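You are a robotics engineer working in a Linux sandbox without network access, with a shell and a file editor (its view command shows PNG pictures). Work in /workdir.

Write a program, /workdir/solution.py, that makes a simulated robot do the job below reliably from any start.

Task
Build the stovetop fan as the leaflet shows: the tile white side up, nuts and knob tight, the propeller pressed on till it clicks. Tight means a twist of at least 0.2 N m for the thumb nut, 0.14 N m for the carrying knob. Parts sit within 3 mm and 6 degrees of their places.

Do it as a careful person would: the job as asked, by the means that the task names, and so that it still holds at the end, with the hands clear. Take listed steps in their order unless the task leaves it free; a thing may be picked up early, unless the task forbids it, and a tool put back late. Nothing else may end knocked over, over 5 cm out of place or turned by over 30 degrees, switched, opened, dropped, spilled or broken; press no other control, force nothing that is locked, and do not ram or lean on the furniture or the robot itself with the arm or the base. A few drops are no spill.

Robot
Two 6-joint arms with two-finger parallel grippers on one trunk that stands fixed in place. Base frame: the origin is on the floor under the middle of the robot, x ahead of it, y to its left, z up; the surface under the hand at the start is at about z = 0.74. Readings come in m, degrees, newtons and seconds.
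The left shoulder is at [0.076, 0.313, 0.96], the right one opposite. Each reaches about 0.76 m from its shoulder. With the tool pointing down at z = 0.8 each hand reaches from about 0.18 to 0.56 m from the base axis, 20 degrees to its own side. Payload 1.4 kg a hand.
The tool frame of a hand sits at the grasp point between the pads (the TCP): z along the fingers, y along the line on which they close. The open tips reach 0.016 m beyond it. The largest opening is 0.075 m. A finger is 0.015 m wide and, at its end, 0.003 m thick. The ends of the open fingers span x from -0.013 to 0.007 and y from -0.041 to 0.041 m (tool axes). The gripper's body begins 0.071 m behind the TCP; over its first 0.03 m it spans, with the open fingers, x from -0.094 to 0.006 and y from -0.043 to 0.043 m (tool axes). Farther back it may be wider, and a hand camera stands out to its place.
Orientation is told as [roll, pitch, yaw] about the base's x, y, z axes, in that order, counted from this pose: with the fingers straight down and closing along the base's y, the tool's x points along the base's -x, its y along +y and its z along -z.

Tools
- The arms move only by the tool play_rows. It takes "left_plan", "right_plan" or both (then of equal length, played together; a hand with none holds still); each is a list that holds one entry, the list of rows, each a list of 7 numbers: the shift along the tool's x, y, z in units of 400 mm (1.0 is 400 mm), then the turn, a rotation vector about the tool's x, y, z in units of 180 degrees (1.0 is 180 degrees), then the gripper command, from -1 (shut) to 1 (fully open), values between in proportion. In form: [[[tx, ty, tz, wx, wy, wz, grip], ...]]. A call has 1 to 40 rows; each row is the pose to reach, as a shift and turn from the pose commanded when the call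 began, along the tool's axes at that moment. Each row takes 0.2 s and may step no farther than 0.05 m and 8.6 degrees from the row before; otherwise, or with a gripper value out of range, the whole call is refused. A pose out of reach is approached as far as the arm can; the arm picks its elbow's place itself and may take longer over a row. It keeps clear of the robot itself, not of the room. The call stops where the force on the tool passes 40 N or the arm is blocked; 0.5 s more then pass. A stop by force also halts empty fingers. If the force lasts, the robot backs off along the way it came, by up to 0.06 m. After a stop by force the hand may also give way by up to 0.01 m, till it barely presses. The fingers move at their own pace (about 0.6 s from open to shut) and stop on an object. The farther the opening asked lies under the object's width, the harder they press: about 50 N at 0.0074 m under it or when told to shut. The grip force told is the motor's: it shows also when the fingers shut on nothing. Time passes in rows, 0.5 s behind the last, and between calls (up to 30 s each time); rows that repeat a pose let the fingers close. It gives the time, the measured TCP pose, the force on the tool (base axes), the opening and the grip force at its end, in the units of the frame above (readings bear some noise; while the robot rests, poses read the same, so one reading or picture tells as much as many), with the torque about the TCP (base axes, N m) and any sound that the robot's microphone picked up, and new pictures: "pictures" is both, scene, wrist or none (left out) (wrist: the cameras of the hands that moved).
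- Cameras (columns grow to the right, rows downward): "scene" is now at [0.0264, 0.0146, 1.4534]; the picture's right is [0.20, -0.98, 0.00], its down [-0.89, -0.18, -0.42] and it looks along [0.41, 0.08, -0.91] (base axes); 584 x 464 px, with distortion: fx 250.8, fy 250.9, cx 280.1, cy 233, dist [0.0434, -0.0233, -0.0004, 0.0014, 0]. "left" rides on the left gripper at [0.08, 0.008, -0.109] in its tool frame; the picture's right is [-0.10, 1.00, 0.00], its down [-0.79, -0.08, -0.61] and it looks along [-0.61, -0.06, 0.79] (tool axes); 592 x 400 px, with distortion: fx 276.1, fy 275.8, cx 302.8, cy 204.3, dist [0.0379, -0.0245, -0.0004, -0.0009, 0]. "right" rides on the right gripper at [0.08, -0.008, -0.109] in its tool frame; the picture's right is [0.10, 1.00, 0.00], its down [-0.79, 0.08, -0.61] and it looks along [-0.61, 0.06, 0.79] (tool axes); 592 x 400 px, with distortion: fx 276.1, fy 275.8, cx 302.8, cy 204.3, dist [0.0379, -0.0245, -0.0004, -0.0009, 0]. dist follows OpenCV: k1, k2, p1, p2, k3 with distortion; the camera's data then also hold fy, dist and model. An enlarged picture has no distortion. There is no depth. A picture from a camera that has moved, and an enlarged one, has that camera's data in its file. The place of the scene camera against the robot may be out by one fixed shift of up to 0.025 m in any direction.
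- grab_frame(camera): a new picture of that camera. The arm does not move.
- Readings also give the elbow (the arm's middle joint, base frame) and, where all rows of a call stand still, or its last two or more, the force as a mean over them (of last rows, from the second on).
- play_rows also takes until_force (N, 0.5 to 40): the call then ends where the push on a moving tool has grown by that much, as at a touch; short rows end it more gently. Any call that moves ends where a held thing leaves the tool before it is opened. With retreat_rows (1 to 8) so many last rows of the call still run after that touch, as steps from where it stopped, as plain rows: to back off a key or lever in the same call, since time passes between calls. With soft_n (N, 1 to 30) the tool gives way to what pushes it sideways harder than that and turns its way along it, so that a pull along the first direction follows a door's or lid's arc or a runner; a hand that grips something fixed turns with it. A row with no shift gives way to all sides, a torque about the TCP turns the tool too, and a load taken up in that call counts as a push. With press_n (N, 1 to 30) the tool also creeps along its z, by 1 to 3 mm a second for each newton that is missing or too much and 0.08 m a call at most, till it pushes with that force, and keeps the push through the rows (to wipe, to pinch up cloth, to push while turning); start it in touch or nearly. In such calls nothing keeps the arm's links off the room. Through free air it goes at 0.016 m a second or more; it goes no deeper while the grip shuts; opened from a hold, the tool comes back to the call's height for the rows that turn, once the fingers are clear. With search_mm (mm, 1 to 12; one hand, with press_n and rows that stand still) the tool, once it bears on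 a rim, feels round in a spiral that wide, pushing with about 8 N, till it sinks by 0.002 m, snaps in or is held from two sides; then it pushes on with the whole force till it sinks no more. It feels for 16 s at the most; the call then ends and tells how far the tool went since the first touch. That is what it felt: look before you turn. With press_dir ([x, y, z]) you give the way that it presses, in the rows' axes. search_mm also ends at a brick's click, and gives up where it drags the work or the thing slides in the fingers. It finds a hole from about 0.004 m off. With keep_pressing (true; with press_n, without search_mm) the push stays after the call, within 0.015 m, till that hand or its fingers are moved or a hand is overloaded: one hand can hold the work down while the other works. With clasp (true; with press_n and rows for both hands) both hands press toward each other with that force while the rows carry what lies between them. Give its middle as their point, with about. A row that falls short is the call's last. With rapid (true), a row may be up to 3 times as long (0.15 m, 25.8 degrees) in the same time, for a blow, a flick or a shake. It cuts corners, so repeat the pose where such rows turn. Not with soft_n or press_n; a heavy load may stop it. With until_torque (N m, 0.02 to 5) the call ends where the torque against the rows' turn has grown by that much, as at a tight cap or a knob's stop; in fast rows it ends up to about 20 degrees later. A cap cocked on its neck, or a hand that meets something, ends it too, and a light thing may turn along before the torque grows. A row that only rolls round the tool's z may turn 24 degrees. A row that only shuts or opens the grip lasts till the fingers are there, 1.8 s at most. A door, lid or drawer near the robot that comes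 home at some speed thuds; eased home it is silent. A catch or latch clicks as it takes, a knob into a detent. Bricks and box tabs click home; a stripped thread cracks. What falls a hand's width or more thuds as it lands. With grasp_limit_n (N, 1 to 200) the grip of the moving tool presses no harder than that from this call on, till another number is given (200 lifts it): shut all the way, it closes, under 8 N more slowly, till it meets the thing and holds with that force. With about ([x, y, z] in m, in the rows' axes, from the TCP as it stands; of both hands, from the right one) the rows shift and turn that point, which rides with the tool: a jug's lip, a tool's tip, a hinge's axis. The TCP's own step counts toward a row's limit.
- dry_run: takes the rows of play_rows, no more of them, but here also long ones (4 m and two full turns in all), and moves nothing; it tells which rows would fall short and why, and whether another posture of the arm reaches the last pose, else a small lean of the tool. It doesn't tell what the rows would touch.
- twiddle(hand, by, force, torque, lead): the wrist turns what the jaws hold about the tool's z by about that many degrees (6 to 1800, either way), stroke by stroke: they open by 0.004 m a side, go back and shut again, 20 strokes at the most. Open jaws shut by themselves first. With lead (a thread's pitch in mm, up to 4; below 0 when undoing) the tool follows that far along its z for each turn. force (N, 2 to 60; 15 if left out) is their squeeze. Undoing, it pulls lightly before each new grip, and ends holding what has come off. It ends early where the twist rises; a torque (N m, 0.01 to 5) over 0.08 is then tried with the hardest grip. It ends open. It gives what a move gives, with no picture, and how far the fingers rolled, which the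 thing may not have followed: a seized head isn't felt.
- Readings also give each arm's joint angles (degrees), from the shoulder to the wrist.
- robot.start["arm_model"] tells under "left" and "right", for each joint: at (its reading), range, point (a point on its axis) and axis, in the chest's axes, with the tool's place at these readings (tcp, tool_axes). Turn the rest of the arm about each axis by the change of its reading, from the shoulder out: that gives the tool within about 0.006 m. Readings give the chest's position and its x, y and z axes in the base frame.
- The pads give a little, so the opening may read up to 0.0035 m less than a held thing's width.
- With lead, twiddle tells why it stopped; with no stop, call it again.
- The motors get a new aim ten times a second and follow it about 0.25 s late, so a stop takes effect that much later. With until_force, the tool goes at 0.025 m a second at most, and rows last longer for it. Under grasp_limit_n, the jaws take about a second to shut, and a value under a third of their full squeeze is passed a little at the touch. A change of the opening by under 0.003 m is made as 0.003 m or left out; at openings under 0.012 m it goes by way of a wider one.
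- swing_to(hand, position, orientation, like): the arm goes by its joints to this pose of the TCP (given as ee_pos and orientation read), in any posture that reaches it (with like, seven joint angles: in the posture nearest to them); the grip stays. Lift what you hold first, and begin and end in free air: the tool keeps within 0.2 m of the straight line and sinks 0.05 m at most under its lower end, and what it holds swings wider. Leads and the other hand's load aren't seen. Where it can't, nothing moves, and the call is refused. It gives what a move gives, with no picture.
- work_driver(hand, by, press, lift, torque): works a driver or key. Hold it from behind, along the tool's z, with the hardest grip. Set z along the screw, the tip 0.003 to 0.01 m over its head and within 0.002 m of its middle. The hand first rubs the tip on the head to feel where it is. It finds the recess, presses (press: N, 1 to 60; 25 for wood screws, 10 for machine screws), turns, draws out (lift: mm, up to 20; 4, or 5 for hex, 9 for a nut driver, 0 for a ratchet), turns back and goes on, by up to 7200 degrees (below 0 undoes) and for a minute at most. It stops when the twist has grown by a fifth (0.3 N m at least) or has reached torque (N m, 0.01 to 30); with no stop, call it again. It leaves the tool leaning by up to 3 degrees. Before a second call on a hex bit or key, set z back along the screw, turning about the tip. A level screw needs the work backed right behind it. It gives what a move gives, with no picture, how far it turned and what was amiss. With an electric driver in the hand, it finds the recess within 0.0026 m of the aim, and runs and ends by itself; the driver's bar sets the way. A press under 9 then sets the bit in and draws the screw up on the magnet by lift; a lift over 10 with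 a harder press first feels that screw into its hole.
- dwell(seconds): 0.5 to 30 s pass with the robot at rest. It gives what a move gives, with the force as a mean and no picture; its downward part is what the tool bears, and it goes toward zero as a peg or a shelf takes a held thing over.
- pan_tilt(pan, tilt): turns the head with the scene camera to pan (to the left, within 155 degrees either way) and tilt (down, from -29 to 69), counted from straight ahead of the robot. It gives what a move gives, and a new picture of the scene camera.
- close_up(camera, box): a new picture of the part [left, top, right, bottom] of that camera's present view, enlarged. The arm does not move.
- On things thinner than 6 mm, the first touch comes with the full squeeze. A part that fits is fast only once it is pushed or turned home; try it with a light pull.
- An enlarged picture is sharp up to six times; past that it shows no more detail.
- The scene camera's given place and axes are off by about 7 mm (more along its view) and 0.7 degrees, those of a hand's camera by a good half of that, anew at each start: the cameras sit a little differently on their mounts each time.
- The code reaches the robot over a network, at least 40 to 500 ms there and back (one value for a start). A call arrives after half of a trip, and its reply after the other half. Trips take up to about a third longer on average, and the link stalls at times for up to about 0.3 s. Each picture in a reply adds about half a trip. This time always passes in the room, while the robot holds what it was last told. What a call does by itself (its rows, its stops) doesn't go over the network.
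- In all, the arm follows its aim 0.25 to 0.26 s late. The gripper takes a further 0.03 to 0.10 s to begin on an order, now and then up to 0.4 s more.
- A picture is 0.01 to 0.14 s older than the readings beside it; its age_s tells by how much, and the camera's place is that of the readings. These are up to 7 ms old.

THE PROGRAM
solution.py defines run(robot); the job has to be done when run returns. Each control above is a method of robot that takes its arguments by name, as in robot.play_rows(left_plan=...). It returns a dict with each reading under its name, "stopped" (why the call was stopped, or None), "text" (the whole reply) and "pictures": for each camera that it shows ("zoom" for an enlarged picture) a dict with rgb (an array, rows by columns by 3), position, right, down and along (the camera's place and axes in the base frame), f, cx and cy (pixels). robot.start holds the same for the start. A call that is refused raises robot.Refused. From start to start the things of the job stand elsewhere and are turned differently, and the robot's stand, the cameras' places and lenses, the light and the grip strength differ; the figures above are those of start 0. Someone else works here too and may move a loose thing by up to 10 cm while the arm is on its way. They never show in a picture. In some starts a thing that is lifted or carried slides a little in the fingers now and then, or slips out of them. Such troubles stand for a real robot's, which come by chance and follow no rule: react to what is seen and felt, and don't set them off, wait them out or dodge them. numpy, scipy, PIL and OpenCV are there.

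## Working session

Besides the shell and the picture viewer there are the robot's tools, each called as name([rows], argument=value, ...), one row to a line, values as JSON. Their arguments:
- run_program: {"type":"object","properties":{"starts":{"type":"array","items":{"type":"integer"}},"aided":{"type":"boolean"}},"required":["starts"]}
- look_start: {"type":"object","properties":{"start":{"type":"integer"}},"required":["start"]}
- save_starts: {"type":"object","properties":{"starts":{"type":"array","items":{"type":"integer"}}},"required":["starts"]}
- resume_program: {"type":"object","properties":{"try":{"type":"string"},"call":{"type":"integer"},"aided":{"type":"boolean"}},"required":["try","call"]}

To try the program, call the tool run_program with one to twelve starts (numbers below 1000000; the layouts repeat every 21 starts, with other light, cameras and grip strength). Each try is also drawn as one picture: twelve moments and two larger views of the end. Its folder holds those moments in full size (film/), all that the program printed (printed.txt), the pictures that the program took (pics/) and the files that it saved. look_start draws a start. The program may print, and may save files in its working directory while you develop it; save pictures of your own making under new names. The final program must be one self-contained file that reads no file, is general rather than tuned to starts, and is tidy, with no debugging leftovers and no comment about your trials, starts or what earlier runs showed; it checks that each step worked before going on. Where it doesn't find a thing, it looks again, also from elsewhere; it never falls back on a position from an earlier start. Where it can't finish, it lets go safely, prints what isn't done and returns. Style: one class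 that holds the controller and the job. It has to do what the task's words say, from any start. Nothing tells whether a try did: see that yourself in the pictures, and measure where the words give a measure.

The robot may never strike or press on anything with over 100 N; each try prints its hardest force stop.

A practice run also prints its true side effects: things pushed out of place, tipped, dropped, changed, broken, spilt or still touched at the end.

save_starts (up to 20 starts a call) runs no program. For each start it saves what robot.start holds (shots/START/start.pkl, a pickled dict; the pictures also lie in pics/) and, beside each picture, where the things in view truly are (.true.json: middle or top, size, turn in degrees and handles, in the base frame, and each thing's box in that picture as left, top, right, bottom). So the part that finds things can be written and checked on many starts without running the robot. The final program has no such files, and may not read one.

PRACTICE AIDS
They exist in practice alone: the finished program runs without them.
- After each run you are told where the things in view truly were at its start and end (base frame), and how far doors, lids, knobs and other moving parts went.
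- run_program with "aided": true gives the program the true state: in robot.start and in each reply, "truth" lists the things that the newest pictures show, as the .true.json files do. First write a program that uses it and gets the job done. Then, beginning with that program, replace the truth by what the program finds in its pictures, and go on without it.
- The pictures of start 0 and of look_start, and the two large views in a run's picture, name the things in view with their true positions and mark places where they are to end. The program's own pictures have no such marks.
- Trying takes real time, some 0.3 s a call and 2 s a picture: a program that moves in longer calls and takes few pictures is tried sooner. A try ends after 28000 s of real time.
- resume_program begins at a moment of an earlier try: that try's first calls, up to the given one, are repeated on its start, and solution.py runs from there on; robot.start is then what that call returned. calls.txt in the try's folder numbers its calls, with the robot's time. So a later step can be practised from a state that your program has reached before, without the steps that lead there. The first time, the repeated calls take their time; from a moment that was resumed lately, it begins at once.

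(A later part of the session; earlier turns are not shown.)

```bash
cd /workdir && cat src/a_geometry.py src/b_shapes.py src/c_parts.py
```

```text
"""Builds the stovetop fan. Lengths are in mm, angles in degrees, poses are 4 x 4 matrices."""
import itertools
from collections import namedtuple
from types import SimpleNamespace

import cv2
import numpy as np
from scipy.optimize import least_squares
from scipy.spatial import ConvexHull
from scipy.spatial.distance import cdist
from scipy.spatial.transform import Rotation

TABLE = 740.0
X, Y, Z = np.eye(3)


# ---------------------------------------------------------------- poses

def shift(x=0.0, y=0.0, z=0.0):
    pose = np.eye(4)
    pose[:3, 3] = x, y, z
    return pose


def turn(axis, degrees):
    return from_twist(np.r_[0, 0, 0, np.asarray(axis, float) * degrees])


def from_twist(twist):
    """The pose that a shift and a rotation vector stand for."""
    pose = shift(*twist[:3])
    pose[:3, :3] = cv2.Rodrigues(np.radians(twist[3:]))[0]
    return pose


def to_twist(pose):
    return np.r_[pose[:3, 3], Rotation.from_matrix(pose[:3, :3]).as_rotvec(degrees=True)]


def inv(pose):
    return np.linalg.inv(pose)


def apply(pose, points):
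    return np.asarray(points, float) @ pose[:3, :3].T + pose[:3, 3]


def unit(vectors):
    vectors = np.asarray(vectors, float)
    return vectors / (np.linalg.norm(vectors, axis=-1, keepdims=True) + 1e-12)


def wrap(degrees, period=360.0):
    return (degrees + period / 2) % period - period / 2


def heading(vector):
    return float(np.degrees(np.arctan2(vector[1], vector[0])))


def angle_between(a, b):
    return float(np.degrees(np.arccos(np.clip(unit(a) @ unit(b), -1, 1))))


def align(a, b):
    """The smallest rotation that takes direction a to direction b."""
    return turn(unit(np.cross(a, b)), angle_between(a, b))


def standing(x, y, yaw, z=TABLE):
    return shift(x, y, z) @ turn(Z, yaw)


def upright(pose, z=None):
    """The pose without its tilt."""
    return standing(*pose[:2, 3], heading(pose[:3, 0]), pose[2, 3] if z is None else z)


def resting(pose):
    """The pose of a part that stands on the table, if it is about that low, or else level."""
    return upright(pose, TABLE if pose[2, 3] < TABLE + 12 else None)


def blend(a, b, share):
    """The pose that lies the given share of the way from a to b."""
    return a @ from_twist(to_twist(inv(a) @ b) * share)
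# ---------------------------------------------------------------- shapes
# A shape holds convex solids (as planes, for what hides what) and points on its edges. Each edge
# point has a tangent, the normals of its two faces, a weight, the share of that weight which is
# left when both faces show, and a colour cue: the weights on log R, G and B whose sum is greater
# inside the outline than outside.

ANY, DARK, LIGHT, WARM = (0, 0, 0), (-.3, -.4, -.3), (1, -.3, -.3), (1, -.5, -.5)
EDGE_FIELDS = ("point", "tangent", "face1", "face2", "crease", "weight", "cue")


def circle(radius, x=0.0, y=0.0):
    angles = np.radians(np.arange(0, 360, 4))
    return np.c_[x + radius * np.cos(angles), y + radius * np.sin(angles)]


def rectangle(x0, x1, y0, y1):
    return np.array([[x0, y0], [x1, y0], [x1, y1], [x0, y1]], float)


def rounded(corners, radius):
    """A convex counter-clockwise outline with its corners rounded off."""
    corners, points = np.asarray(corners, float), []
    for before, corner, after in zip(np.roll(corners, 1, 0), corners, np.roll(corners, -1, 0)):
        a, b = unit(corner - before), unit(after - corner)
        bend = np.radians(wrap(heading(b) - heading(a)))
        centre = corner - a * radius * np.tan(bend / 2) + radius * np.array([-a[1], a[0]])
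        angles = np.radians(heading(a) - 90) + np.linspace(0, bend, 7)
        points += list(centre + radius * np.c_[np.cos(angles), np.sin(angles)])
    return np.array(points)


def edge_points(point, tangent, face1, face2, weight, cue, crease=.4):
    count = len(point)
    values = (point, tangent, face1, face2, crease, weight, cue)
    widths = (3, 3, 3, 3, 0, 0, 3)
    shape = {name: np.broadcast_to(np.asarray(value, float), (count, 3) if width else (count,))
             for name, value, width in zip(EDGE_FIELDS, values, widths)}
    return dict(shape, solids=[])


NOTHING = edge_points(np.zeros((0, 3)), X, X, X, 0, ANY)


def outline_sides(outline):
    sides = np.roll(outline, -1, 0) - outline
    along = np.c_[unit(sides), np.zeros(len(sides))]
    return np.linalg.norm(sides, axis=1), along, np.cross(along, Z)


def rim(outline, z, step, weight=1.0, cue=ANY, up=1, hole=False, crease=.4):
    """The edge where an outline's wall meets a flat face that looks up or down."""
    lengths, along, outward = outline_sides(outline)
    ends = np.cumsum(lengths)
    count = max(6, int(ends[-1] / step + .37))
    way = (np.arange(count) + .5) * ends[-1] / count
    k = np.searchsorted(ends, way)
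    point = np.c_[outline[k], np.full(count, z)] + along[k] * (way - ends[k] + lengths[k])[:, None]
    return edge_points(point, along[k], up * Z, outward[k] * (-1 if hole else 1), weight, cue, crease)


def solid(outline, z0, z1):
    """A convex prism that hides things but has no edges to look for."""
    coarse = outline[::max(1, len(outline) // 14)]
    outward = outline_sides(coarse)[2]
    planes = np.c_[outward, -np.sum(outward[:, :2] * coarse, 1)]
    return dict(NOTHING, solids=[np.r_[planes, [[0, 0, 1, -z1], [0, 0, -1, z0]]]])


def prism(outline, z0, z1, step, top=1.0, bottom=1.0, sides=1.0, cue=ANY):
    """A convex prism; top, bottom and sides tell how much these edges count."""
    parts = [solid(outline, z0, z1)]
    if top:
        parts.append(rim(outline, z1, step, top, cue))
    if bottom:
        parts.append(rim(outline, z0, step, bottom, cue, up=-1))
    if sides:
        outward = outline_sides(outline)[2]
        count = max(1, int((z1 - z0) / step + .37))
        heights = z0 + (np.arange(count) + .5) * (z1 - z0) / count
        k = np.repeat(np.arange(len(outline)), count)
        face1, face2 = outward[k - 1], outward[k]
        parts.append(edge_points(np.c_[outline[k], np.tile(heights, len(outline))], Z, face1, face2,
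                                 sides, cue, crease=.4 * (np.sum(face1 * face2, 1) < .85)))
    return union(*parts)


def lathe(profile, step, cue):
    """A turned shape from its profile: radius, height, and how much that edge counts as an outline and
    as a crease. The profile runs from the underside outward and up."""
    profile, ring = np.array(profile, float), circle(1)
    out = np.c_[ring, np.zeros(len(ring))]
    slopes = unit(np.diff(np.r_[[[0, profile[0, 1]]], profile[:, :2], [[0, profile[-1, 1]]]], axis=0))
    faces = [out * up - Z * outward for outward, up in slopes]
    parts = []
    for (radius, z, weight, crease), below, above in zip(profile, faces, faces[1:]):
        k = np.linspace(0, len(ring), min(len(ring), int(6.3 * radius / step)), endpoint=False).astype(int)
        if weight:
            parts.append(edge_points(out[k] * radius + Z * z, np.cross(Z, out[k]), below[k], above[k], weight, cue, crease))
    for a, b in zip(profile, profile[1:]):
        if abs(a[0] - b[0]) < .01:
            parts.append(prism(circle(a[0]), a[1], b[1], step, 0, 0, min(a[2], b[2]), cue))
        elif b[1] - a[1] > .3:
            parts.append(hull(np.r_[out[::6] * a[0] + Z * a[1], out[::6] * b[0] + Z * b[1]]))
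    return union(*parts)


def hull(corners):
    """The convex solid round some corners."""
    return dict(NOTHING, solids=[np.unique(ConvexHull(corners).equations.round(6), axis=0)])


def rounded_box(halves, radius, step, cue):
    parts = []
    for k in range(3):
        a, b, c = np.roll(halves, -k)
        edges = prism(rounded(rectangle(-a, a, -b, b), radius), radius - c, c - radius, step, 0, 0, cue=cue)
        parts.append(moved(edges, turn(unit([1, 1, 1]), 120 * k)))
    return union(*parts)


def union(*shapes):
    merged = {name: np.concatenate([shape[name] for shape in shapes]) for name in EDGE_FIELDS}
    return dict(merged, solids=[planes for shape in shapes for planes in shape["solids"]])


def moved(shape, pose):
    turned = {name: shape[name] @ pose[:3, :3].T for name in ("tangent", "face1", "face2")}
    return dict(shape, **turned, point=apply(pose, shape["point"]),
                solids=[planes @ inv(pose) for planes in shape["solids"]])


def hidden(points, eye, solids, margin):
    """Which points lie behind one of the solids, each grown by the margin."""
    result = np.zeros(len(points), bool)
    for planes in solids:
        start = points @ planes[:, :3].T + planes[:, 3] - margin
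        rate = (eye - points) @ planes[:, :3].T
        crossing = -start / np.where(np.abs(rate) < 1e-9, 1e-9, rate)
        enter = np.where(rate < 0, crossing, 0).max(1)
        leave = np.where(rate >= 0, crossing, 1).min(1)
        result |= np.maximum(enter, 0) < np.minimum(leave, 1)
    return result
# ---------------------------------------------------------------- the parts
# Each part's origin is on its underside; the front of the fan is -y.

def square(half):
    return rectangle(-half, half, -half, half)


def foot_shape():
    base = rounded([(64.9, 49.8), (-64.9, 49.8), (-64.9, -30.2), (-40, -86.9), (40, -86.9), (64.9, -30.2)], 13.7)
    ring = union(rim(circle(23.1), 7.7, 2, .6, up=-1), rim(circle(23.1), 11.9, 2, .6, crease=1),
                 rim(circle(20.5), 12.6, 2, .6, hole=True, crease=1))
    return union(prism(base, 0, 7.3, 3, cue=DARK), solid(rectangle(-24, 24, -15, 15), 8, 66),
                 solid(rectangle(-38, 38, -15, 15), 8, 16), solid(rectangle(-36, 36, -15, 15), 56, 66),
                 prism(rectangle(-74.7, 74.7, -25.6, 25.6), 66.3, 73.4, 2.5, cue=DARK),
                 *[prism(circle(3, x), 73.4, 102, 1.5, top=0, bottom=0, cue=LIGHT) for x in (-60, 60)],
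                 rim(square(23.7), 76, 3, .3), rim(square(23.7), 73.4, 3, .3, up=-1), rim(square(20.7), 76, 3, .3, hole=True),
                 moved(ring, shift(y=-58)))


def block_shape():
    fins = [rim(rectangle(x - 1.2, x + 1.2, -25.9, 25.9), 87.7, 3, .5) for x in np.linspace(-22.7, 22.7, 7)]
    lips = [prism(rectangle(x - 3.7, x + 3.7, -32.6, -29.9), 39.5, 67.6, 2, bottom=0, cue=DARK) for x in (-19.7, 19.7)]
    walls = [solid(rectangle(x - 2, x + 2, -29.9, -25.9), 39.5, 66.5) for x in (-21.4, 21.4)]
    return union(prism(rectangle(-75, 75, -26, 26), 0, 6.4, 2.5, bottom=.3, sides=.3),
                 *[rim(circle(3.5, x), 6.4, 1.2, hole=True) for x in (-60, 60)],
                 prism(rectangle(-23.9, 23.9, -25.9, 25.9), 6.4, 87.4, 3, top=0, bottom=0, sides=.4), *fins,
                 prism(rectangle(-23.8, 23.8, -9, 9), 87.7, 91.4, 2, bottom=0, sides=0),
                 prism(circle(2.9), 91.4, 100, 1.5, top=0, bottom=0, sides=.4), *lips, *walls,
                 prism(rectangle(-23.4, 23.4, -32.6, -25.9), 36, 39.5, 2, cue=DARK))


def pocket_evidence(block, pose, picture, blockers):
    """Above zero if the picture shows the block's pocket where this pose has it, below zero if it does not."""
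    pose = fit_pose(block, pose, [picture], leeway([3, 3, 3, 1, 1, 2]), blockers, 1.5)[0]
    edges = visible_edges(block, pose, picture, blockers)
    edges["offset"], edges["merit"] = edge_candidates(picture, edges, 4)
    trust = match_edges(edges, edges["pixel"], np.hypot(.6, .15 * edges["scale"]))[1]
    telling = (edges["point"][:, 1] < -26.5) & (np.abs(block["tangent"][edges["index"], 2]) < .5)
    return (trust - .37) @ (edges["weight"] * telling)


def motor_shape():
    shaft = union(prism(circle(1.8), 29, 42.5, 1, top=.3, bottom=0, sides=.3), rim(circle(5), 29, 1, .5))
    return union(prism(rectangle(-18.8, 18.8, -2, 0), 1, 29, 1.2, top=.6, bottom=0, sides=.15),
                 moved(rounded_box([14.8, 12.1, 15], 2.5, 1.2, WARM), shift(0, -14.5, 15)),
                 moved(shaft, shift(z=15) @ turn(X, 90)))


def propeller_shape():
    side = np.c_[[10, 25, 40, 52, 64, 74, 78, 79.2], [5.5, 10.8, 16.5, 19.2, 17.9, 15.5, 10.1, 5]]
    blade = prism(np.r_[side * [1, -1], side[::-1]], -.5, .5, 3, sides=0, cue=WARM)
    blade = moved(dict(blade, crease=0 * blade["crease"]), shift(z=7.4) @ turn(X, 17.6))
    return union(*[moved(blade, turn(Z, angle)) for angle in (0, 90, 180, 270)],
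                 prism(circle(10.4), 0, 25.5, 1, top=0, bottom=.3, cue=DARK),
                 rim(circle(10.4), 25.5, 1, cue=DARK, crease=0), rim(circle(6.5), 29.3, 1, .5, cue=DARK, crease=0))


def kind(shape, colour, spread, size, middle, period, width, grip, floor, azimuths=range(0, 360, 15), pad=(0, 0, 11)):
    """A kind of part. It shows as a patch of that colour and size round its middle, and looks the
    same after a turn by its period (0: any turn). It is that wide where it is gripped, with the
    tool's point pad at its point grip, the finger tips above its floor, from one of the azimuths."""
    return SimpleNamespace(shape=shape, colour=colour, spread=spread, size=size, middle=np.array(middle, float),
                           period=period, width=width, grip=grip, floor=floor, azimuths=azimuths, pad=np.array(pad),
                           opening=min(75, width + 30))


WHITE, BRASS = (.29, -.03, .5), (.52, .6, -.05)
KINDS = {
    "foot": kind(foot_shape(), (.33, -.04, -.85), (.15, .12, .3), 110, (0, -8, 40), 360,
                 51.4, (0, 0, 70), 50, (0, 180), (-4, 0, 3)),
    "propeller": kind(propeller_shape(), BRASS, (.15, .2, .45), 150, (0, 0, 8), 90, 20.8, (0, 0, 21), 13),
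    "block": kind(block_shape(), (.36, .07, .05), (.15, .15, .3), 100, (0, 0, 35), 360,
                  49.8, (0, 0, 79), 70, (0, 90, 180, 270), (-2, 0, 7)),
    "motor": kind(motor_shape(), (1.07, .08, -.5), (.25, .15, .4), 34, (0, -14, 20), 360,
                  30, (0, -17, 15), 4, (90,), (0, 0, 10)),
    "tile": kind(union(prism(square(20.1), 9.5, 10.2, 1.5, bottom=0, sides=0, cue=LIGHT),
                       prism(square(19.8), 0.3, 6.6, 1.5, top=0, cue=WARM), solid(square(19), 6, 9.5)),
                 WHITE, (.15, .12, .25), 40, (0, 0, 9), 90, 40, (0, 0, 7), 4.5, (0, 90, 180, 270)),
    "thermometer": kind(union(lathe([(18.5, 0, .7, 0), (19, 1, 1, .5), (19, 12.7, 1, .7), (17.6, 14.25, 1, .7)], 1.5, WARM),
                              rim(circle(16.3), 14.5, 1.2, 1.5, cue=LIGHT, crease=.7)),
                        WHITE, (.18, .18, .25), 34, (0, 0, 14), 0, 38, (0, 0, 9), 3.7),
    "knob": kind(union(prism(circle(9), 0, 13.5, 1, top=0, cue=WARM), prism(circle(14.9), 13.5, 25.1, 1, cue=WARM)),
                 (.5, .25, .15), (.13, .13, .3), 32, (0, 0, 21), 0, 30, (0, 0, 18), 12),
    "spacer": kind(union(prism(circle(10.95), .3, 9.5, .9, cue=WARM), rim(circle(3.45), 9.5, .9, hole=True)),
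                   (.78, .43, -.2), (.13, .15, .3), 22, (0, 0, 7), 0, 22, (0, 0, 7), 2),
    "nut": kind(union(prism(circle(13.35), 4, 12.9, 1, cue=WARM), rim(circle(3.1), 14, .7, hole=True)),
                BRASS, (.2, .27, .45), 27, (0, 0, 11), 0, 26.7, (0, 0, 8), 3, range(0, 360, 10)),
}


Way = namedtuple("Way", "side azimuth tilt")    # a way to grip a part


def grasp(kind, way):
    """The tool's pose in a part's frame when it grips the part."""
    pose = shift(*kind.grip) @ pointing(way.azimuth, way.tilt) @ shift(*-kind.pad)
    return shift(z=max(0, kind.floor - apply(pose, [7, 0, 16])[2])) @ pose


def centred(in_hand, hold):
    """A part's pose in the hand once the pads have drawn it to their middle and square to them."""
    return from_twist(to_twist(in_hand @ hold) * [1, 0, 1, 0, 1, 0]) @ inv(hold)


def backed(tool):
    """The pose from which the tool comes to a grip."""
    return shift(z=20) @ tool @ shift(z=-20)
```

```bash
cd /workdir && cat src/d_vision.py src/e_arms.py src/f_gripper.py
```

```text
# ---------------------------------------------------------------- seeing

def camera_pose(raw):
    pose = shift(*np.asarray(raw["position"]) * 1000)
    pose[:3, :3] = Rotation.from_matrix(np.array([raw["right"], raw["down"], raw["along"]], float).T).as_matrix()
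    return pose


def make_picture(raw):
    """A picture without distortion, with its camera's pose."""
    rgb, f = np.ascontiguousarray(raw["rgb"]), raw["f"]
    if "dist" in raw:
        lens = np.array([[f, 0, raw["cx"]], [0, raw["fy"], raw["cy"]], [0, 0, 1]])
        ideal = np.array([[f, 0, raw["cx"]], [0, f, raw["cy"]], [0, 0, 1]])
        maps = cv2.initUndistortRectifyMap(lens, np.asarray(raw["dist"], float), None, ideal,
                                           rgb.shape[1::-1], cv2.CV_32FC1)
        rgb = cv2.remap(rgb, *maps, cv2.INTER_CUBIC, borderMode=cv2.BORDER_REPLICATE)
    return {"image": cv2.GaussianBlur(rgb.astype(np.float32), (0, 0), .8), "pose": camera_pose(raw), "f": f,
            "centre": np.array([raw["cx"], raw["cy"]]), "size": np.array(rgb.shape[1::-1])}


def project(picture, points):
    local = apply(inv(picture["pose"]), points)
    depth = np.maximum(local[..., 2], 1.0)
    return picture["centre"] + picture["f"] * local[..., :2] / depth[..., None], depth


def sight_line(picture, pixel):
    local = np.r_[(np.asarray(pixel) - picture["centre"]) / picture["f"], 1]
    return unit(picture["pose"][:3, :3] @ local)


def visible_edges(shape, pose, picture, blockers=()):
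    """The shape's edge points that the picture should show, with their outward image normals."""
    eye = apply(inv(pose), picture["pose"][:3, 3])
    view = unit(eye - shape["point"])
    facing1, facing2 = np.sum(view * shape["face1"], 1), np.sum(view * shape["face2"], 1)
    outline = (facing1 > 0) != (facing2 > 0)
    k = np.flatnonzero(outline | ((facing1 > 0) & (shape["crease"] > 0)))
    world = apply(pose, shape["point"][k])
    pixel, depth = project(picture, world)
    keep = (depth > 20) & np.all((pixel > 3) & (pixel < picture["size"] - 4), 1)
    keep[keep] = ~hidden(shape["point"][k[keep]], eye, shape["solids"], -.2)
    keep[keep] = ~hidden(world[keep], picture["pose"][:3, 3], blockers, 1.0)
    k, world, pixel, depth = k[keep], world[keep], pixel[keep], depth[keep]
    along = project(picture, world + .1 * shape["tangent"][k] @ pose[:3, :3].T)[0] - pixel
    normal = unit(along[:, ::-1] * [1, -1])
    out = np.where(outline[k, None], shape["face1"][k] + shape["face2"][k], shape["face2"][k])
    outward = project(picture, world + .1 * out @ pose[:3, :3].T)[0] - pixel
    normal *= np.where(np.sum(normal * outward, 1) < 0, -1, 1)[:, None]
    foreshortening = np.minimum(1, np.linalg.norm(along, axis=1) * depth / (.1 * picture["f"]))
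    weight = shape["weight"][k] * foreshortening * np.where(outline[k], 1, shape["crease"][k])
    return {"index": k, "point": shape["point"][k], "pixel": pixel, "normal": normal,
            "scale": picture["f"] / depth, "weight": weight, "outline": outline[k],
            "cue": shape["cue"][k] * outline[k, None]}


def edge_candidates(picture, edges, reach):
    """The strongest colour steps within reach (pixels) across each edge point: offsets and merits."""
    offsets = np.arange(-int(reach) - 2, int(reach) + 3, dtype=float)
    normal, profile = edges["normal"], 0
    for aside in (-3, -1.5, 0, 1.5, 3):
        spots = (edges["pixel"] + aside * normal[:, ::-1] * [1, -1])[:, None] + offsets[:, None] * normal[:, None]
        profile = profile + cv2.remap(picture["image"], spots.astype(np.float32), None, cv2.INTER_LINEAR,
                                      borderMode=cv2.BORDER_REPLICATE) / 5
    step = np.linalg.norm(profile[:, 2:] - profile[:, :-2], axis=2)
    logs = np.log(profile + 12)
    against = np.einsum("nkc,nc->nk", logs[:, 2:] - logs[:, :-2], edges["cue"])[:, 1:-1] > .004
    left, middle, right = step[:, :-2], step[:, 1:-1], step[:, 2:]
    contrast = middle / (profile[:, 2:-2].mean(2) + 40)
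    merit = contrast ** 2 / (contrast ** 2 + .07 ** 2) * (1 + np.minimum(contrast, 1)) / 2
    merit *= (middle >= left) & (middle > right) & ~against
    where = offsets[2:-2] + np.clip(.5 * (right - left) / np.maximum(2 * middle - left - right, 1e-6), -.5, .5)
    best = np.argsort(-merit, 1)[:, :4]
    return np.take_along_axis(where, best, 1), np.take_along_axis(merit, best, 1)


def match_edges(edges, pixel, spread):
    """How far across each edge its likely candidate lies, and how sure that is."""
    gaps = edges["offset"] - np.sum((pixel - edges["pixel"]) * edges["normal"], 1)[:, None]
    odds = edges["merit"] ** 1.5 * np.exp(-.5 * (gaps / spread[:, None]) ** 2)
    total = odds.sum(1)
    return np.sum(odds * gaps, 1) / (total + 1e-12), total / (total + .06)


def edge_jacobian(picture, pose, edges):
    """How the edge points move across their edges (pixels) with a twist of the pose."""
    to_camera = inv(picture["pose"]) @ pose
    local = apply(to_camera, edges["point"])
    normal = edges["normal"]
    pull = np.c_[normal, -np.sum(normal * local[:, :2], 1) / local[:, 2]] * (picture["f"] / local[:, 2:])
    pull = pull @ to_camera[:3, :3]
    return np.c_[pull, np.cross(edges["point"], pull) * np.pi / 180]


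def leeway(spreads, frame=np.eye(4)):
    """The stiffness that holds a fit at its expected pose: the spreads tell how far a frame that
    rides on the shape may shift and turn along its own axes."""
    axes = frame[:3, :3].T
    lever = axes @ np.cross(np.eye(3), frame[:3, 3]).T * np.pi / 180
    scaled = np.block([[axes, lever], [np.zeros((3, 3)), axes]]) / np.asarray(spreads, float)[:, None]
    return scaled.T @ scaled


def fit_pose(shape, pose, pictures, stiffness, blockers=(), reach=3.0, expected=None):
    """Draws the shape's edges onto those in the pictures. Gives the pose and the share of edges found."""
    expected = pose if expected is None else expected
    quality = 0.0
    for spread in (reach / 2, reach / 4, reach / 8, 0, 0):
        seen = []
        for picture in pictures:
            edges = visible_edges(shape, pose, picture, blockers)
            if len(edges["index"]) >= 6:
                edges["spread"] = np.hypot(.6, max(spread, .15) * edges["scale"])
                edges["offset"], edges["merit"] = edge_candidates(picture, edges, 2 + 2.2 * edges["spread"].max())
                seen.append((picture, edges))
        if not seen:
            return pose, 0.0
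        for _ in range(4):
            matrix, vector = stiffness.copy(), stiffness @ to_twist(inv(pose) @ expected)
            found = total = 0.0
            for picture, edges in seen:
                gap, trust = match_edges(edges, project(picture, apply(pose, edges["point"]))[0], edges["spread"])
                jacobian = edge_jacobian(picture, pose, edges)
                weight = .4 * trust * edges["weight"] / edges["spread"] ** 2
                matrix += jacobian.T @ (jacobian * weight[:, None])
                vector += jacobian.T @ (gap * weight)
                found += trust @ edges["weight"]
                total += edges["weight"].sum()
            pose = pose @ from_twist(np.linalg.solve(matrix, vector))
            quality = found / (total + 3)
    return pose, quality


def slide_scores(shape, pose, picture, blockers, reach):
    """How well the shape's edges meet the picture's for shifts across the view of up to reach."""
    edges = visible_edges(shape, pose, picture, blockers)
    if len(edges["index"]) < 6:
        return []
    keep = np.unique(np.linspace(0, len(edges["index"]) - 1, 160).astype(int))
    edges = {name: value[keep] for name, value in edges.items()}
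    scale = np.median(edges["scale"])
    stride = int(np.clip(round(reach * scale / 14), 2, 6))
    if ("slopes", stride) not in picture:
        logs = np.log(cv2.GaussianBlur(picture["image"], (0, 0), .55 * stride) + 25) * stride ** .7
        picture["slopes", stride] = np.stack([np.gradient(logs, axis=1), np.gradient(logs, axis=0)], 2)
    count = int(reach * scale / stride) + 1
    line = np.arange(-count, count + 1) * stride
    spots = np.rint(edges["pixel"]).astype(int)
    columns = np.clip(spots[:, 0, None, None] + line[None, None, :], 0, picture["size"][0] - 1)
    rows = np.clip(spots[:, 1, None, None] + line[None, :, None], 0, picture["size"][1] - 1)
    slopes = picture["slopes", stride][rows, columns]
    normal = edges["normal"].astype(np.float32)[:, None, None, :, None]
    across = (slopes * normal).sum(3)
    along = (slopes * normal[:, :, :, ::-1] * np.float32([[1], [-1]])).sum(3)
    strength = np.maximum(0, np.linalg.norm(across, axis=3) - 1.5 * np.linalg.norm(along, axis=3))
    strength *= np.einsum("nrcj,nj->nrc", across, edges["cue"]) < .003
    scores = np.tensordot(edges["weight"], strength / (strength + .05), 1) / (edges["weight"].sum() + 3)
    peaks = np.argwhere(scores >= cv2.dilate(scores, np.ones((3, 3))))
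    peaks = sorted(peaks, key=lambda peak: -scores[tuple(peak)])[:3]
    axes = picture["pose"][:3, :2]
    return [(scores[r, c], shift(*axes @ line[[c, r]] / scale) @ pose) for r, c in peaks]


def search_pose(shape, guesses, pictures, stiffness, blockers=(), reach=10.0, tries=4, level=None):
    """Finds the shape near one of the guessed poses: gives its pose and the share of edges found.
    With a level, the shape is expected at that height."""
    starts = [start for guess in guesses for start in slide_scores(shape, guess, pictures[0], blockers, reach)]
    starts.sort(key=lambda start: -start[0])
    fits = []
    for _, pose in starts[:tries]:
        if level is not None:
            ray = pose[:3, 3] - pictures[0]["pose"][:3, 3]
            pose = shift(*ray * (level - pose[2, 3]) / min(ray[2], -1)) @ pose
        fits.append(fit_pose(shape, pose, pictures, stiffness, blockers))
    return max(fits, key=lambda fit: fit[1], default=(guesses[0], 0.0))


# ---------------------------------------------------------------- the table seen from above

MAP_CORNER = np.array([880, 640])
MAP_POINTS = np.dstack([*(MAP_CORNER[:, None, None] - np.mgrid[:680, :1280]), np.full((680, 1280), TABLE + 10)])


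def table_map(pictures):
    """The pictures as one map, a pixel a millimetre, of red over green, green over blue and
    brightness, each counted from the table's colour."""
    colours = np.zeros(MAP_POINTS.shape, np.float32)
    for picture in pictures:
        pixels = project(picture, MAP_POINTS)[0].astype(np.float32)
        inside = np.all((pixels > 1) & (pixels < picture["size"] - 2), 2)
        colours[inside] = cv2.remap(picture["image"], pixels, None, cv2.INTER_LINEAR)[inside]
    logs = np.log(colours + 10)
    logs -= np.median(logs[200:, 200:-200], (0, 1))
    return np.dstack([logs[..., 0] - logs[..., 1], logs[..., 1] - logs[..., 2], logs[..., 1]])


def largest_patch(mask):
    """The convex outline, in pixels, of a mask's largest patch."""
    outlines = cv2.findContours(mask.astype(np.uint8), cv2.RETR_EXTERNAL, cv2.CHAIN_APPROX_SIMPLE)[0]
    return cv2.convexHull(max(outlines, key=cv2.contourArea))[:, 0] if outlines else np.zeros((1, 2), np.int32)


def colour_spots(chart, allowed, colour, spread, size, count):
    """The points of the map round which a patch of that size best shows the colour."""
    likeness = np.exp(-.5 * np.sum(((chart - colour) / spread) ** 2, 2)) * allowed * (chart[..., 0] > .12)
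    score = cv2.GaussianBlur(likeness.astype(np.float32), (0, 0), size / 3)
    spots = []
    for _ in range(count):
        row, column = np.unravel_index(np.argmax(score), score.shape)
        if score[row, column] > .04:
            spots.append((MAP_POINTS[row, column], score[row, column]))
        cv2.circle(score, (int(column), int(row)), int(size), 0, -1)
    return spots


def map_pixels(points, eye):
    """Where points show on the map that is made from pictures taken at the eye."""
    rays = points - eye
    flat = eye[:2] + rays[:, :2] * ((TABLE + 10 - eye[2]) / rays[:, 2:])
    return np.rint(MAP_CORNER - flat)[:, ::-1].astype(np.int32)
# ---------------------------------------------------------------- the arms

SIDES = {"left": 1, "right": -1}
LOWEST = np.array([-145, -85, 5, -84, 6, -112])
HIGHEST = np.array([170, 115, 170, 84, 174, 112])
PLAY = np.array([.43, 1.45, .9, .78, .78, .78])    # how far each joint trails its command, by friction
SCATTER = np.array([.09, .3, .13, .13, .09, .1])    # how far from the intended angle it then stops
STIFFNESS = np.radians([80, 80, 80, 10, 10, 10])    # N m for each degree that a joint is short of its command
DOWN = turn(Y, 180)
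OPEN = 75.0


def shoulder(side):
    return np.array([60, 300 * SIDES[side], 960.0])


def links(side, q):
    """The poses of upper arm, forearm, wrist, hand and tool at these joint angles."""
    sign = SIDES[side]
    upper = shift(*shoulder(side)) @ turn(Z, -sign * q[0]) @ shift(20) @ turn(Y, q[1])
    fore = upper @ shift(z=264) @ turn(Y, q[2] - 90)
    wrist = fore @ shift(245, 0, 60) @ turn(Y, q[3])
    hand = wrist @ shift(74) @ turn(Z, sign * (q[4] - 90))
    return upper, fore, wrist, hand, hand @ turn(X, -sign * q[5]) @ turn(Y, 90) @ shift(44, 0, 166.3)


def forward(side, q):
    return links(side, q)[-1]


def inverse(side, tool):
    """The joint angles for a pose of the tool; a pose too far away gives a straight elbow."""
    sign = SIDES[side]
    hand = apply(tool, [-44, 0, -166.3]) - shoulder(side)
    axes = turn(Z, -heading(hand)) @ tool
    pitch = heading([axes[0, 2], -axes[2, 2]])
    swing = np.degrees(np.arcsin(np.clip(axes[1, 2], -1, 1)))
    roll = heading((turn(Z, -swing) @ turn(Y, -pitch) @ axes)[1:3, 1])
    out = np.hypot(*hand[:2]) - 20 - 74 * np.cos(np.radians(pitch))
    up = hand[2] + 74 * np.sin(np.radians(pitch))
    upper, fore = 264, np.hypot(245, 60)
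    bend = np.arccos(np.clip((out ** 2 + up ** 2 - upper ** 2 - fore ** 2) / (2 * upper * fore), -1, 1))
    lean = heading([up, out]) - heading([upper + fore * np.cos(bend), fore * np.sin(bend)])
    elbow = np.degrees(bend) + heading([245, 60])
    return np.array([-sign * heading(hand), lean, elbow, pitch - lean - elbow + 90, 90 + sign * swing, -sign * roll])


def joint_margin(q):
    """How many degrees the joints are from their limits, a stretched elbow included."""
    return min(np.min(q - LOWEST), np.min(HIGHEST - q), q[2] - 24)


def within_limits(q):
    return np.clip(q, np.maximum(LOWEST, [-180, -180, 18, -180, 0, -180]), HIGHEST)


def pointing(azimuth, tilt, lean=0.0):
    """A tool that points down, tilted toward the azimuth, with its camera on the other side."""
    return turn(Z, azimuth) @ turn(Y, -tilt) @ turn(X, lean) @ DOWN


def read_pose(reply, side):
    pose = shift(*np.asarray(reply[side + "_ee_pos"]) * 1000)
    pose[:3, :3] = Rotation.from_euler("xyz", reply[side + "_orientation"], degrees=True).as_matrix()
    return pose @ DOWN


def jacobian(side, q, point):
    """How a point of the tool shifts and turns along the tool's axes for a degree of each joint."""
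    back = inv(forward(side, q) @ shift(*point))
    return np.array([to_twist(back @ forward(side, q + step / 10) @ shift(*point)) * 10 for step in np.eye(6)]).T
# ---------------------------------------------------------------- the gripper

FINGER = np.array([[16, -4.3, 2.8], [-11.2, -28.7, 7.6], [-30, -45.6, 15.4], [-40, -60, 19.7],
                   [-47, -90, 22.5], [-58, -90, 25]])    # along the tool's z: the far edge's x, the thickness
FLAT = 7.0    # the x of the fingers' flat side, which faces the camera
TIP = np.array([FLAT, 0, 16])
BODY = np.array([[-44, 0, -115, 54], [-44, 0, -160, 46], [30, 0, -125, 18], [55, 0, -122, 18], [85, 0, -115, 24],
                 *[[x, y, -80, 12] for x in (-88, -66, -44, -22, 0) for y in (-37, -12, 12, 37)]], float)


def both_fingers(shape, opening):
    one = moved(shape, shift(y=opening / 2))
    return union(one, moved(one, np.diag([1.0, -1, 1, 1])))


def finger_outline(opening):
    """The edges of the fingers that the hand's own camera sees."""
    def line(a, b, face1, face2, count, weight=1):
        return edge_points(np.linspace(a, b, count + 2)[1:-1], unit(np.subtract(b, a)), face1, face2, weight, DARK)

    tip, heel = (FLAT, 0, 16), (-4.3, 0, 16)
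    outer = [(FLAT, 2.8, 16), (FLAT, 7.6, -11.2), (FLAT, 21.7, -45)]
    inner = [heel, (-18.4, .1, 0), (-45.6, 2, -30)]
    return both_fingers(union(line(tip, outer[0], X, Z, 3, 4), line(tip, heel, -Y, Z, 5),
                              *[line(a, b, X, Y, 18) for a, b in zip(outer, outer[1:])],
                              *[line(a, b, -Y, -X, 16) for a, b in zip(inner, inner[1:])]), opening)


FINGER_SOLIDS = union(*[hull([(x, y, z) for z, far, thick in FINGER[k:k + 2] for x in (far, FLAT) for y in (0, thick)])
                        for k in range(len(FINGER) - 1)])


def gripper_shape(opening):
    return union(both_fingers(FINGER_SOLIDS, opening), solid(rectangle(-94, 6, -43, 43), -200, -71),
                 solid(rectangle(6, 100, -20, 20), -135, -112))


def finger_points():
    points = []
    for z in np.linspace(16, -58, 12):
        far, thick = (np.interp(-z, -FINGER[:, 0], FINGER[:, k]) for k in (1, 2))
        points += [(x, y, z, 0) for x in np.linspace(far, FLAT, int((FLAT - far) / 12) + 2) for y in (0, thick)]
    return np.array(points)


FINGER_POINTS = finger_points()


def gripper_balls(opening):
    """Balls (x, y, z, radius) that stand for the gripper where room is checked."""
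    finger = FINGER_POINTS + [0, opening / 2, 0, 0]
    return np.r_[finger, finger * [1, -1, 1, 1], BODY]


def part_balls(shape, pose):
    points = apply(pose, shape["point"][::max(1, len(shape["point"]) // 150)])
    return np.c_[points, np.zeros(len(points))]


def arm_balls(side, q, tool_balls):
    """The balls of the forearm, the wrist and the tool in the base frame."""
    _, fore, wrist, hand, tool = links(side, q)
    centres = [*apply(fore, [[x, 0, 60] for x in (90, 140, 190)]), wrist[:3, 3], hand[:3, 3]]
    return np.r_[np.c_[centres, np.full(5, 45)], np.c_[apply(tool, tool_balls[:, :3]), tool_balls[:, 3]]]


def pack(solids):
    """The solids' planes in one array, with the row at which each solid begins."""
    return np.concatenate(solids), np.cumsum([0] + [len(planes) for planes in solids[:-1]])


def clearance(balls, packed):
    planes, starts = packed
    distances = np.maximum.reduceat(planes[:, :3] @ balls[:, :3].T + planes[:, 3:], starts)
    return float(np.min(distances - balls[:, 3]))


def gap(balls, others):
    return float(np.min(cdist(balls[:, :3], others[:, :3]) - balls[:, 3:] - others[:, 3]))


TABLE_TOP = np.array([[0, 0, 1, -TABLE]])
TRUNK = union(solid(rectangle(-90, 176, -460, 460), TABLE, 864), solid(circle(25, -40), TABLE, 1600),
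              *[solid(circle(55, *shoulder(side)[:2]), TABLE, 990) for side in SIDES])


def leaflet_solids(outline):
    """The room that the leaflet takes, from its outline on the map: it leans back from its near edge."""
    corners = [(x + back, y, TABLE + up) for x, y in outline for back, up in ((0, 0), (50, 350))]
    return hull(np.array(corners))["solids"]
```

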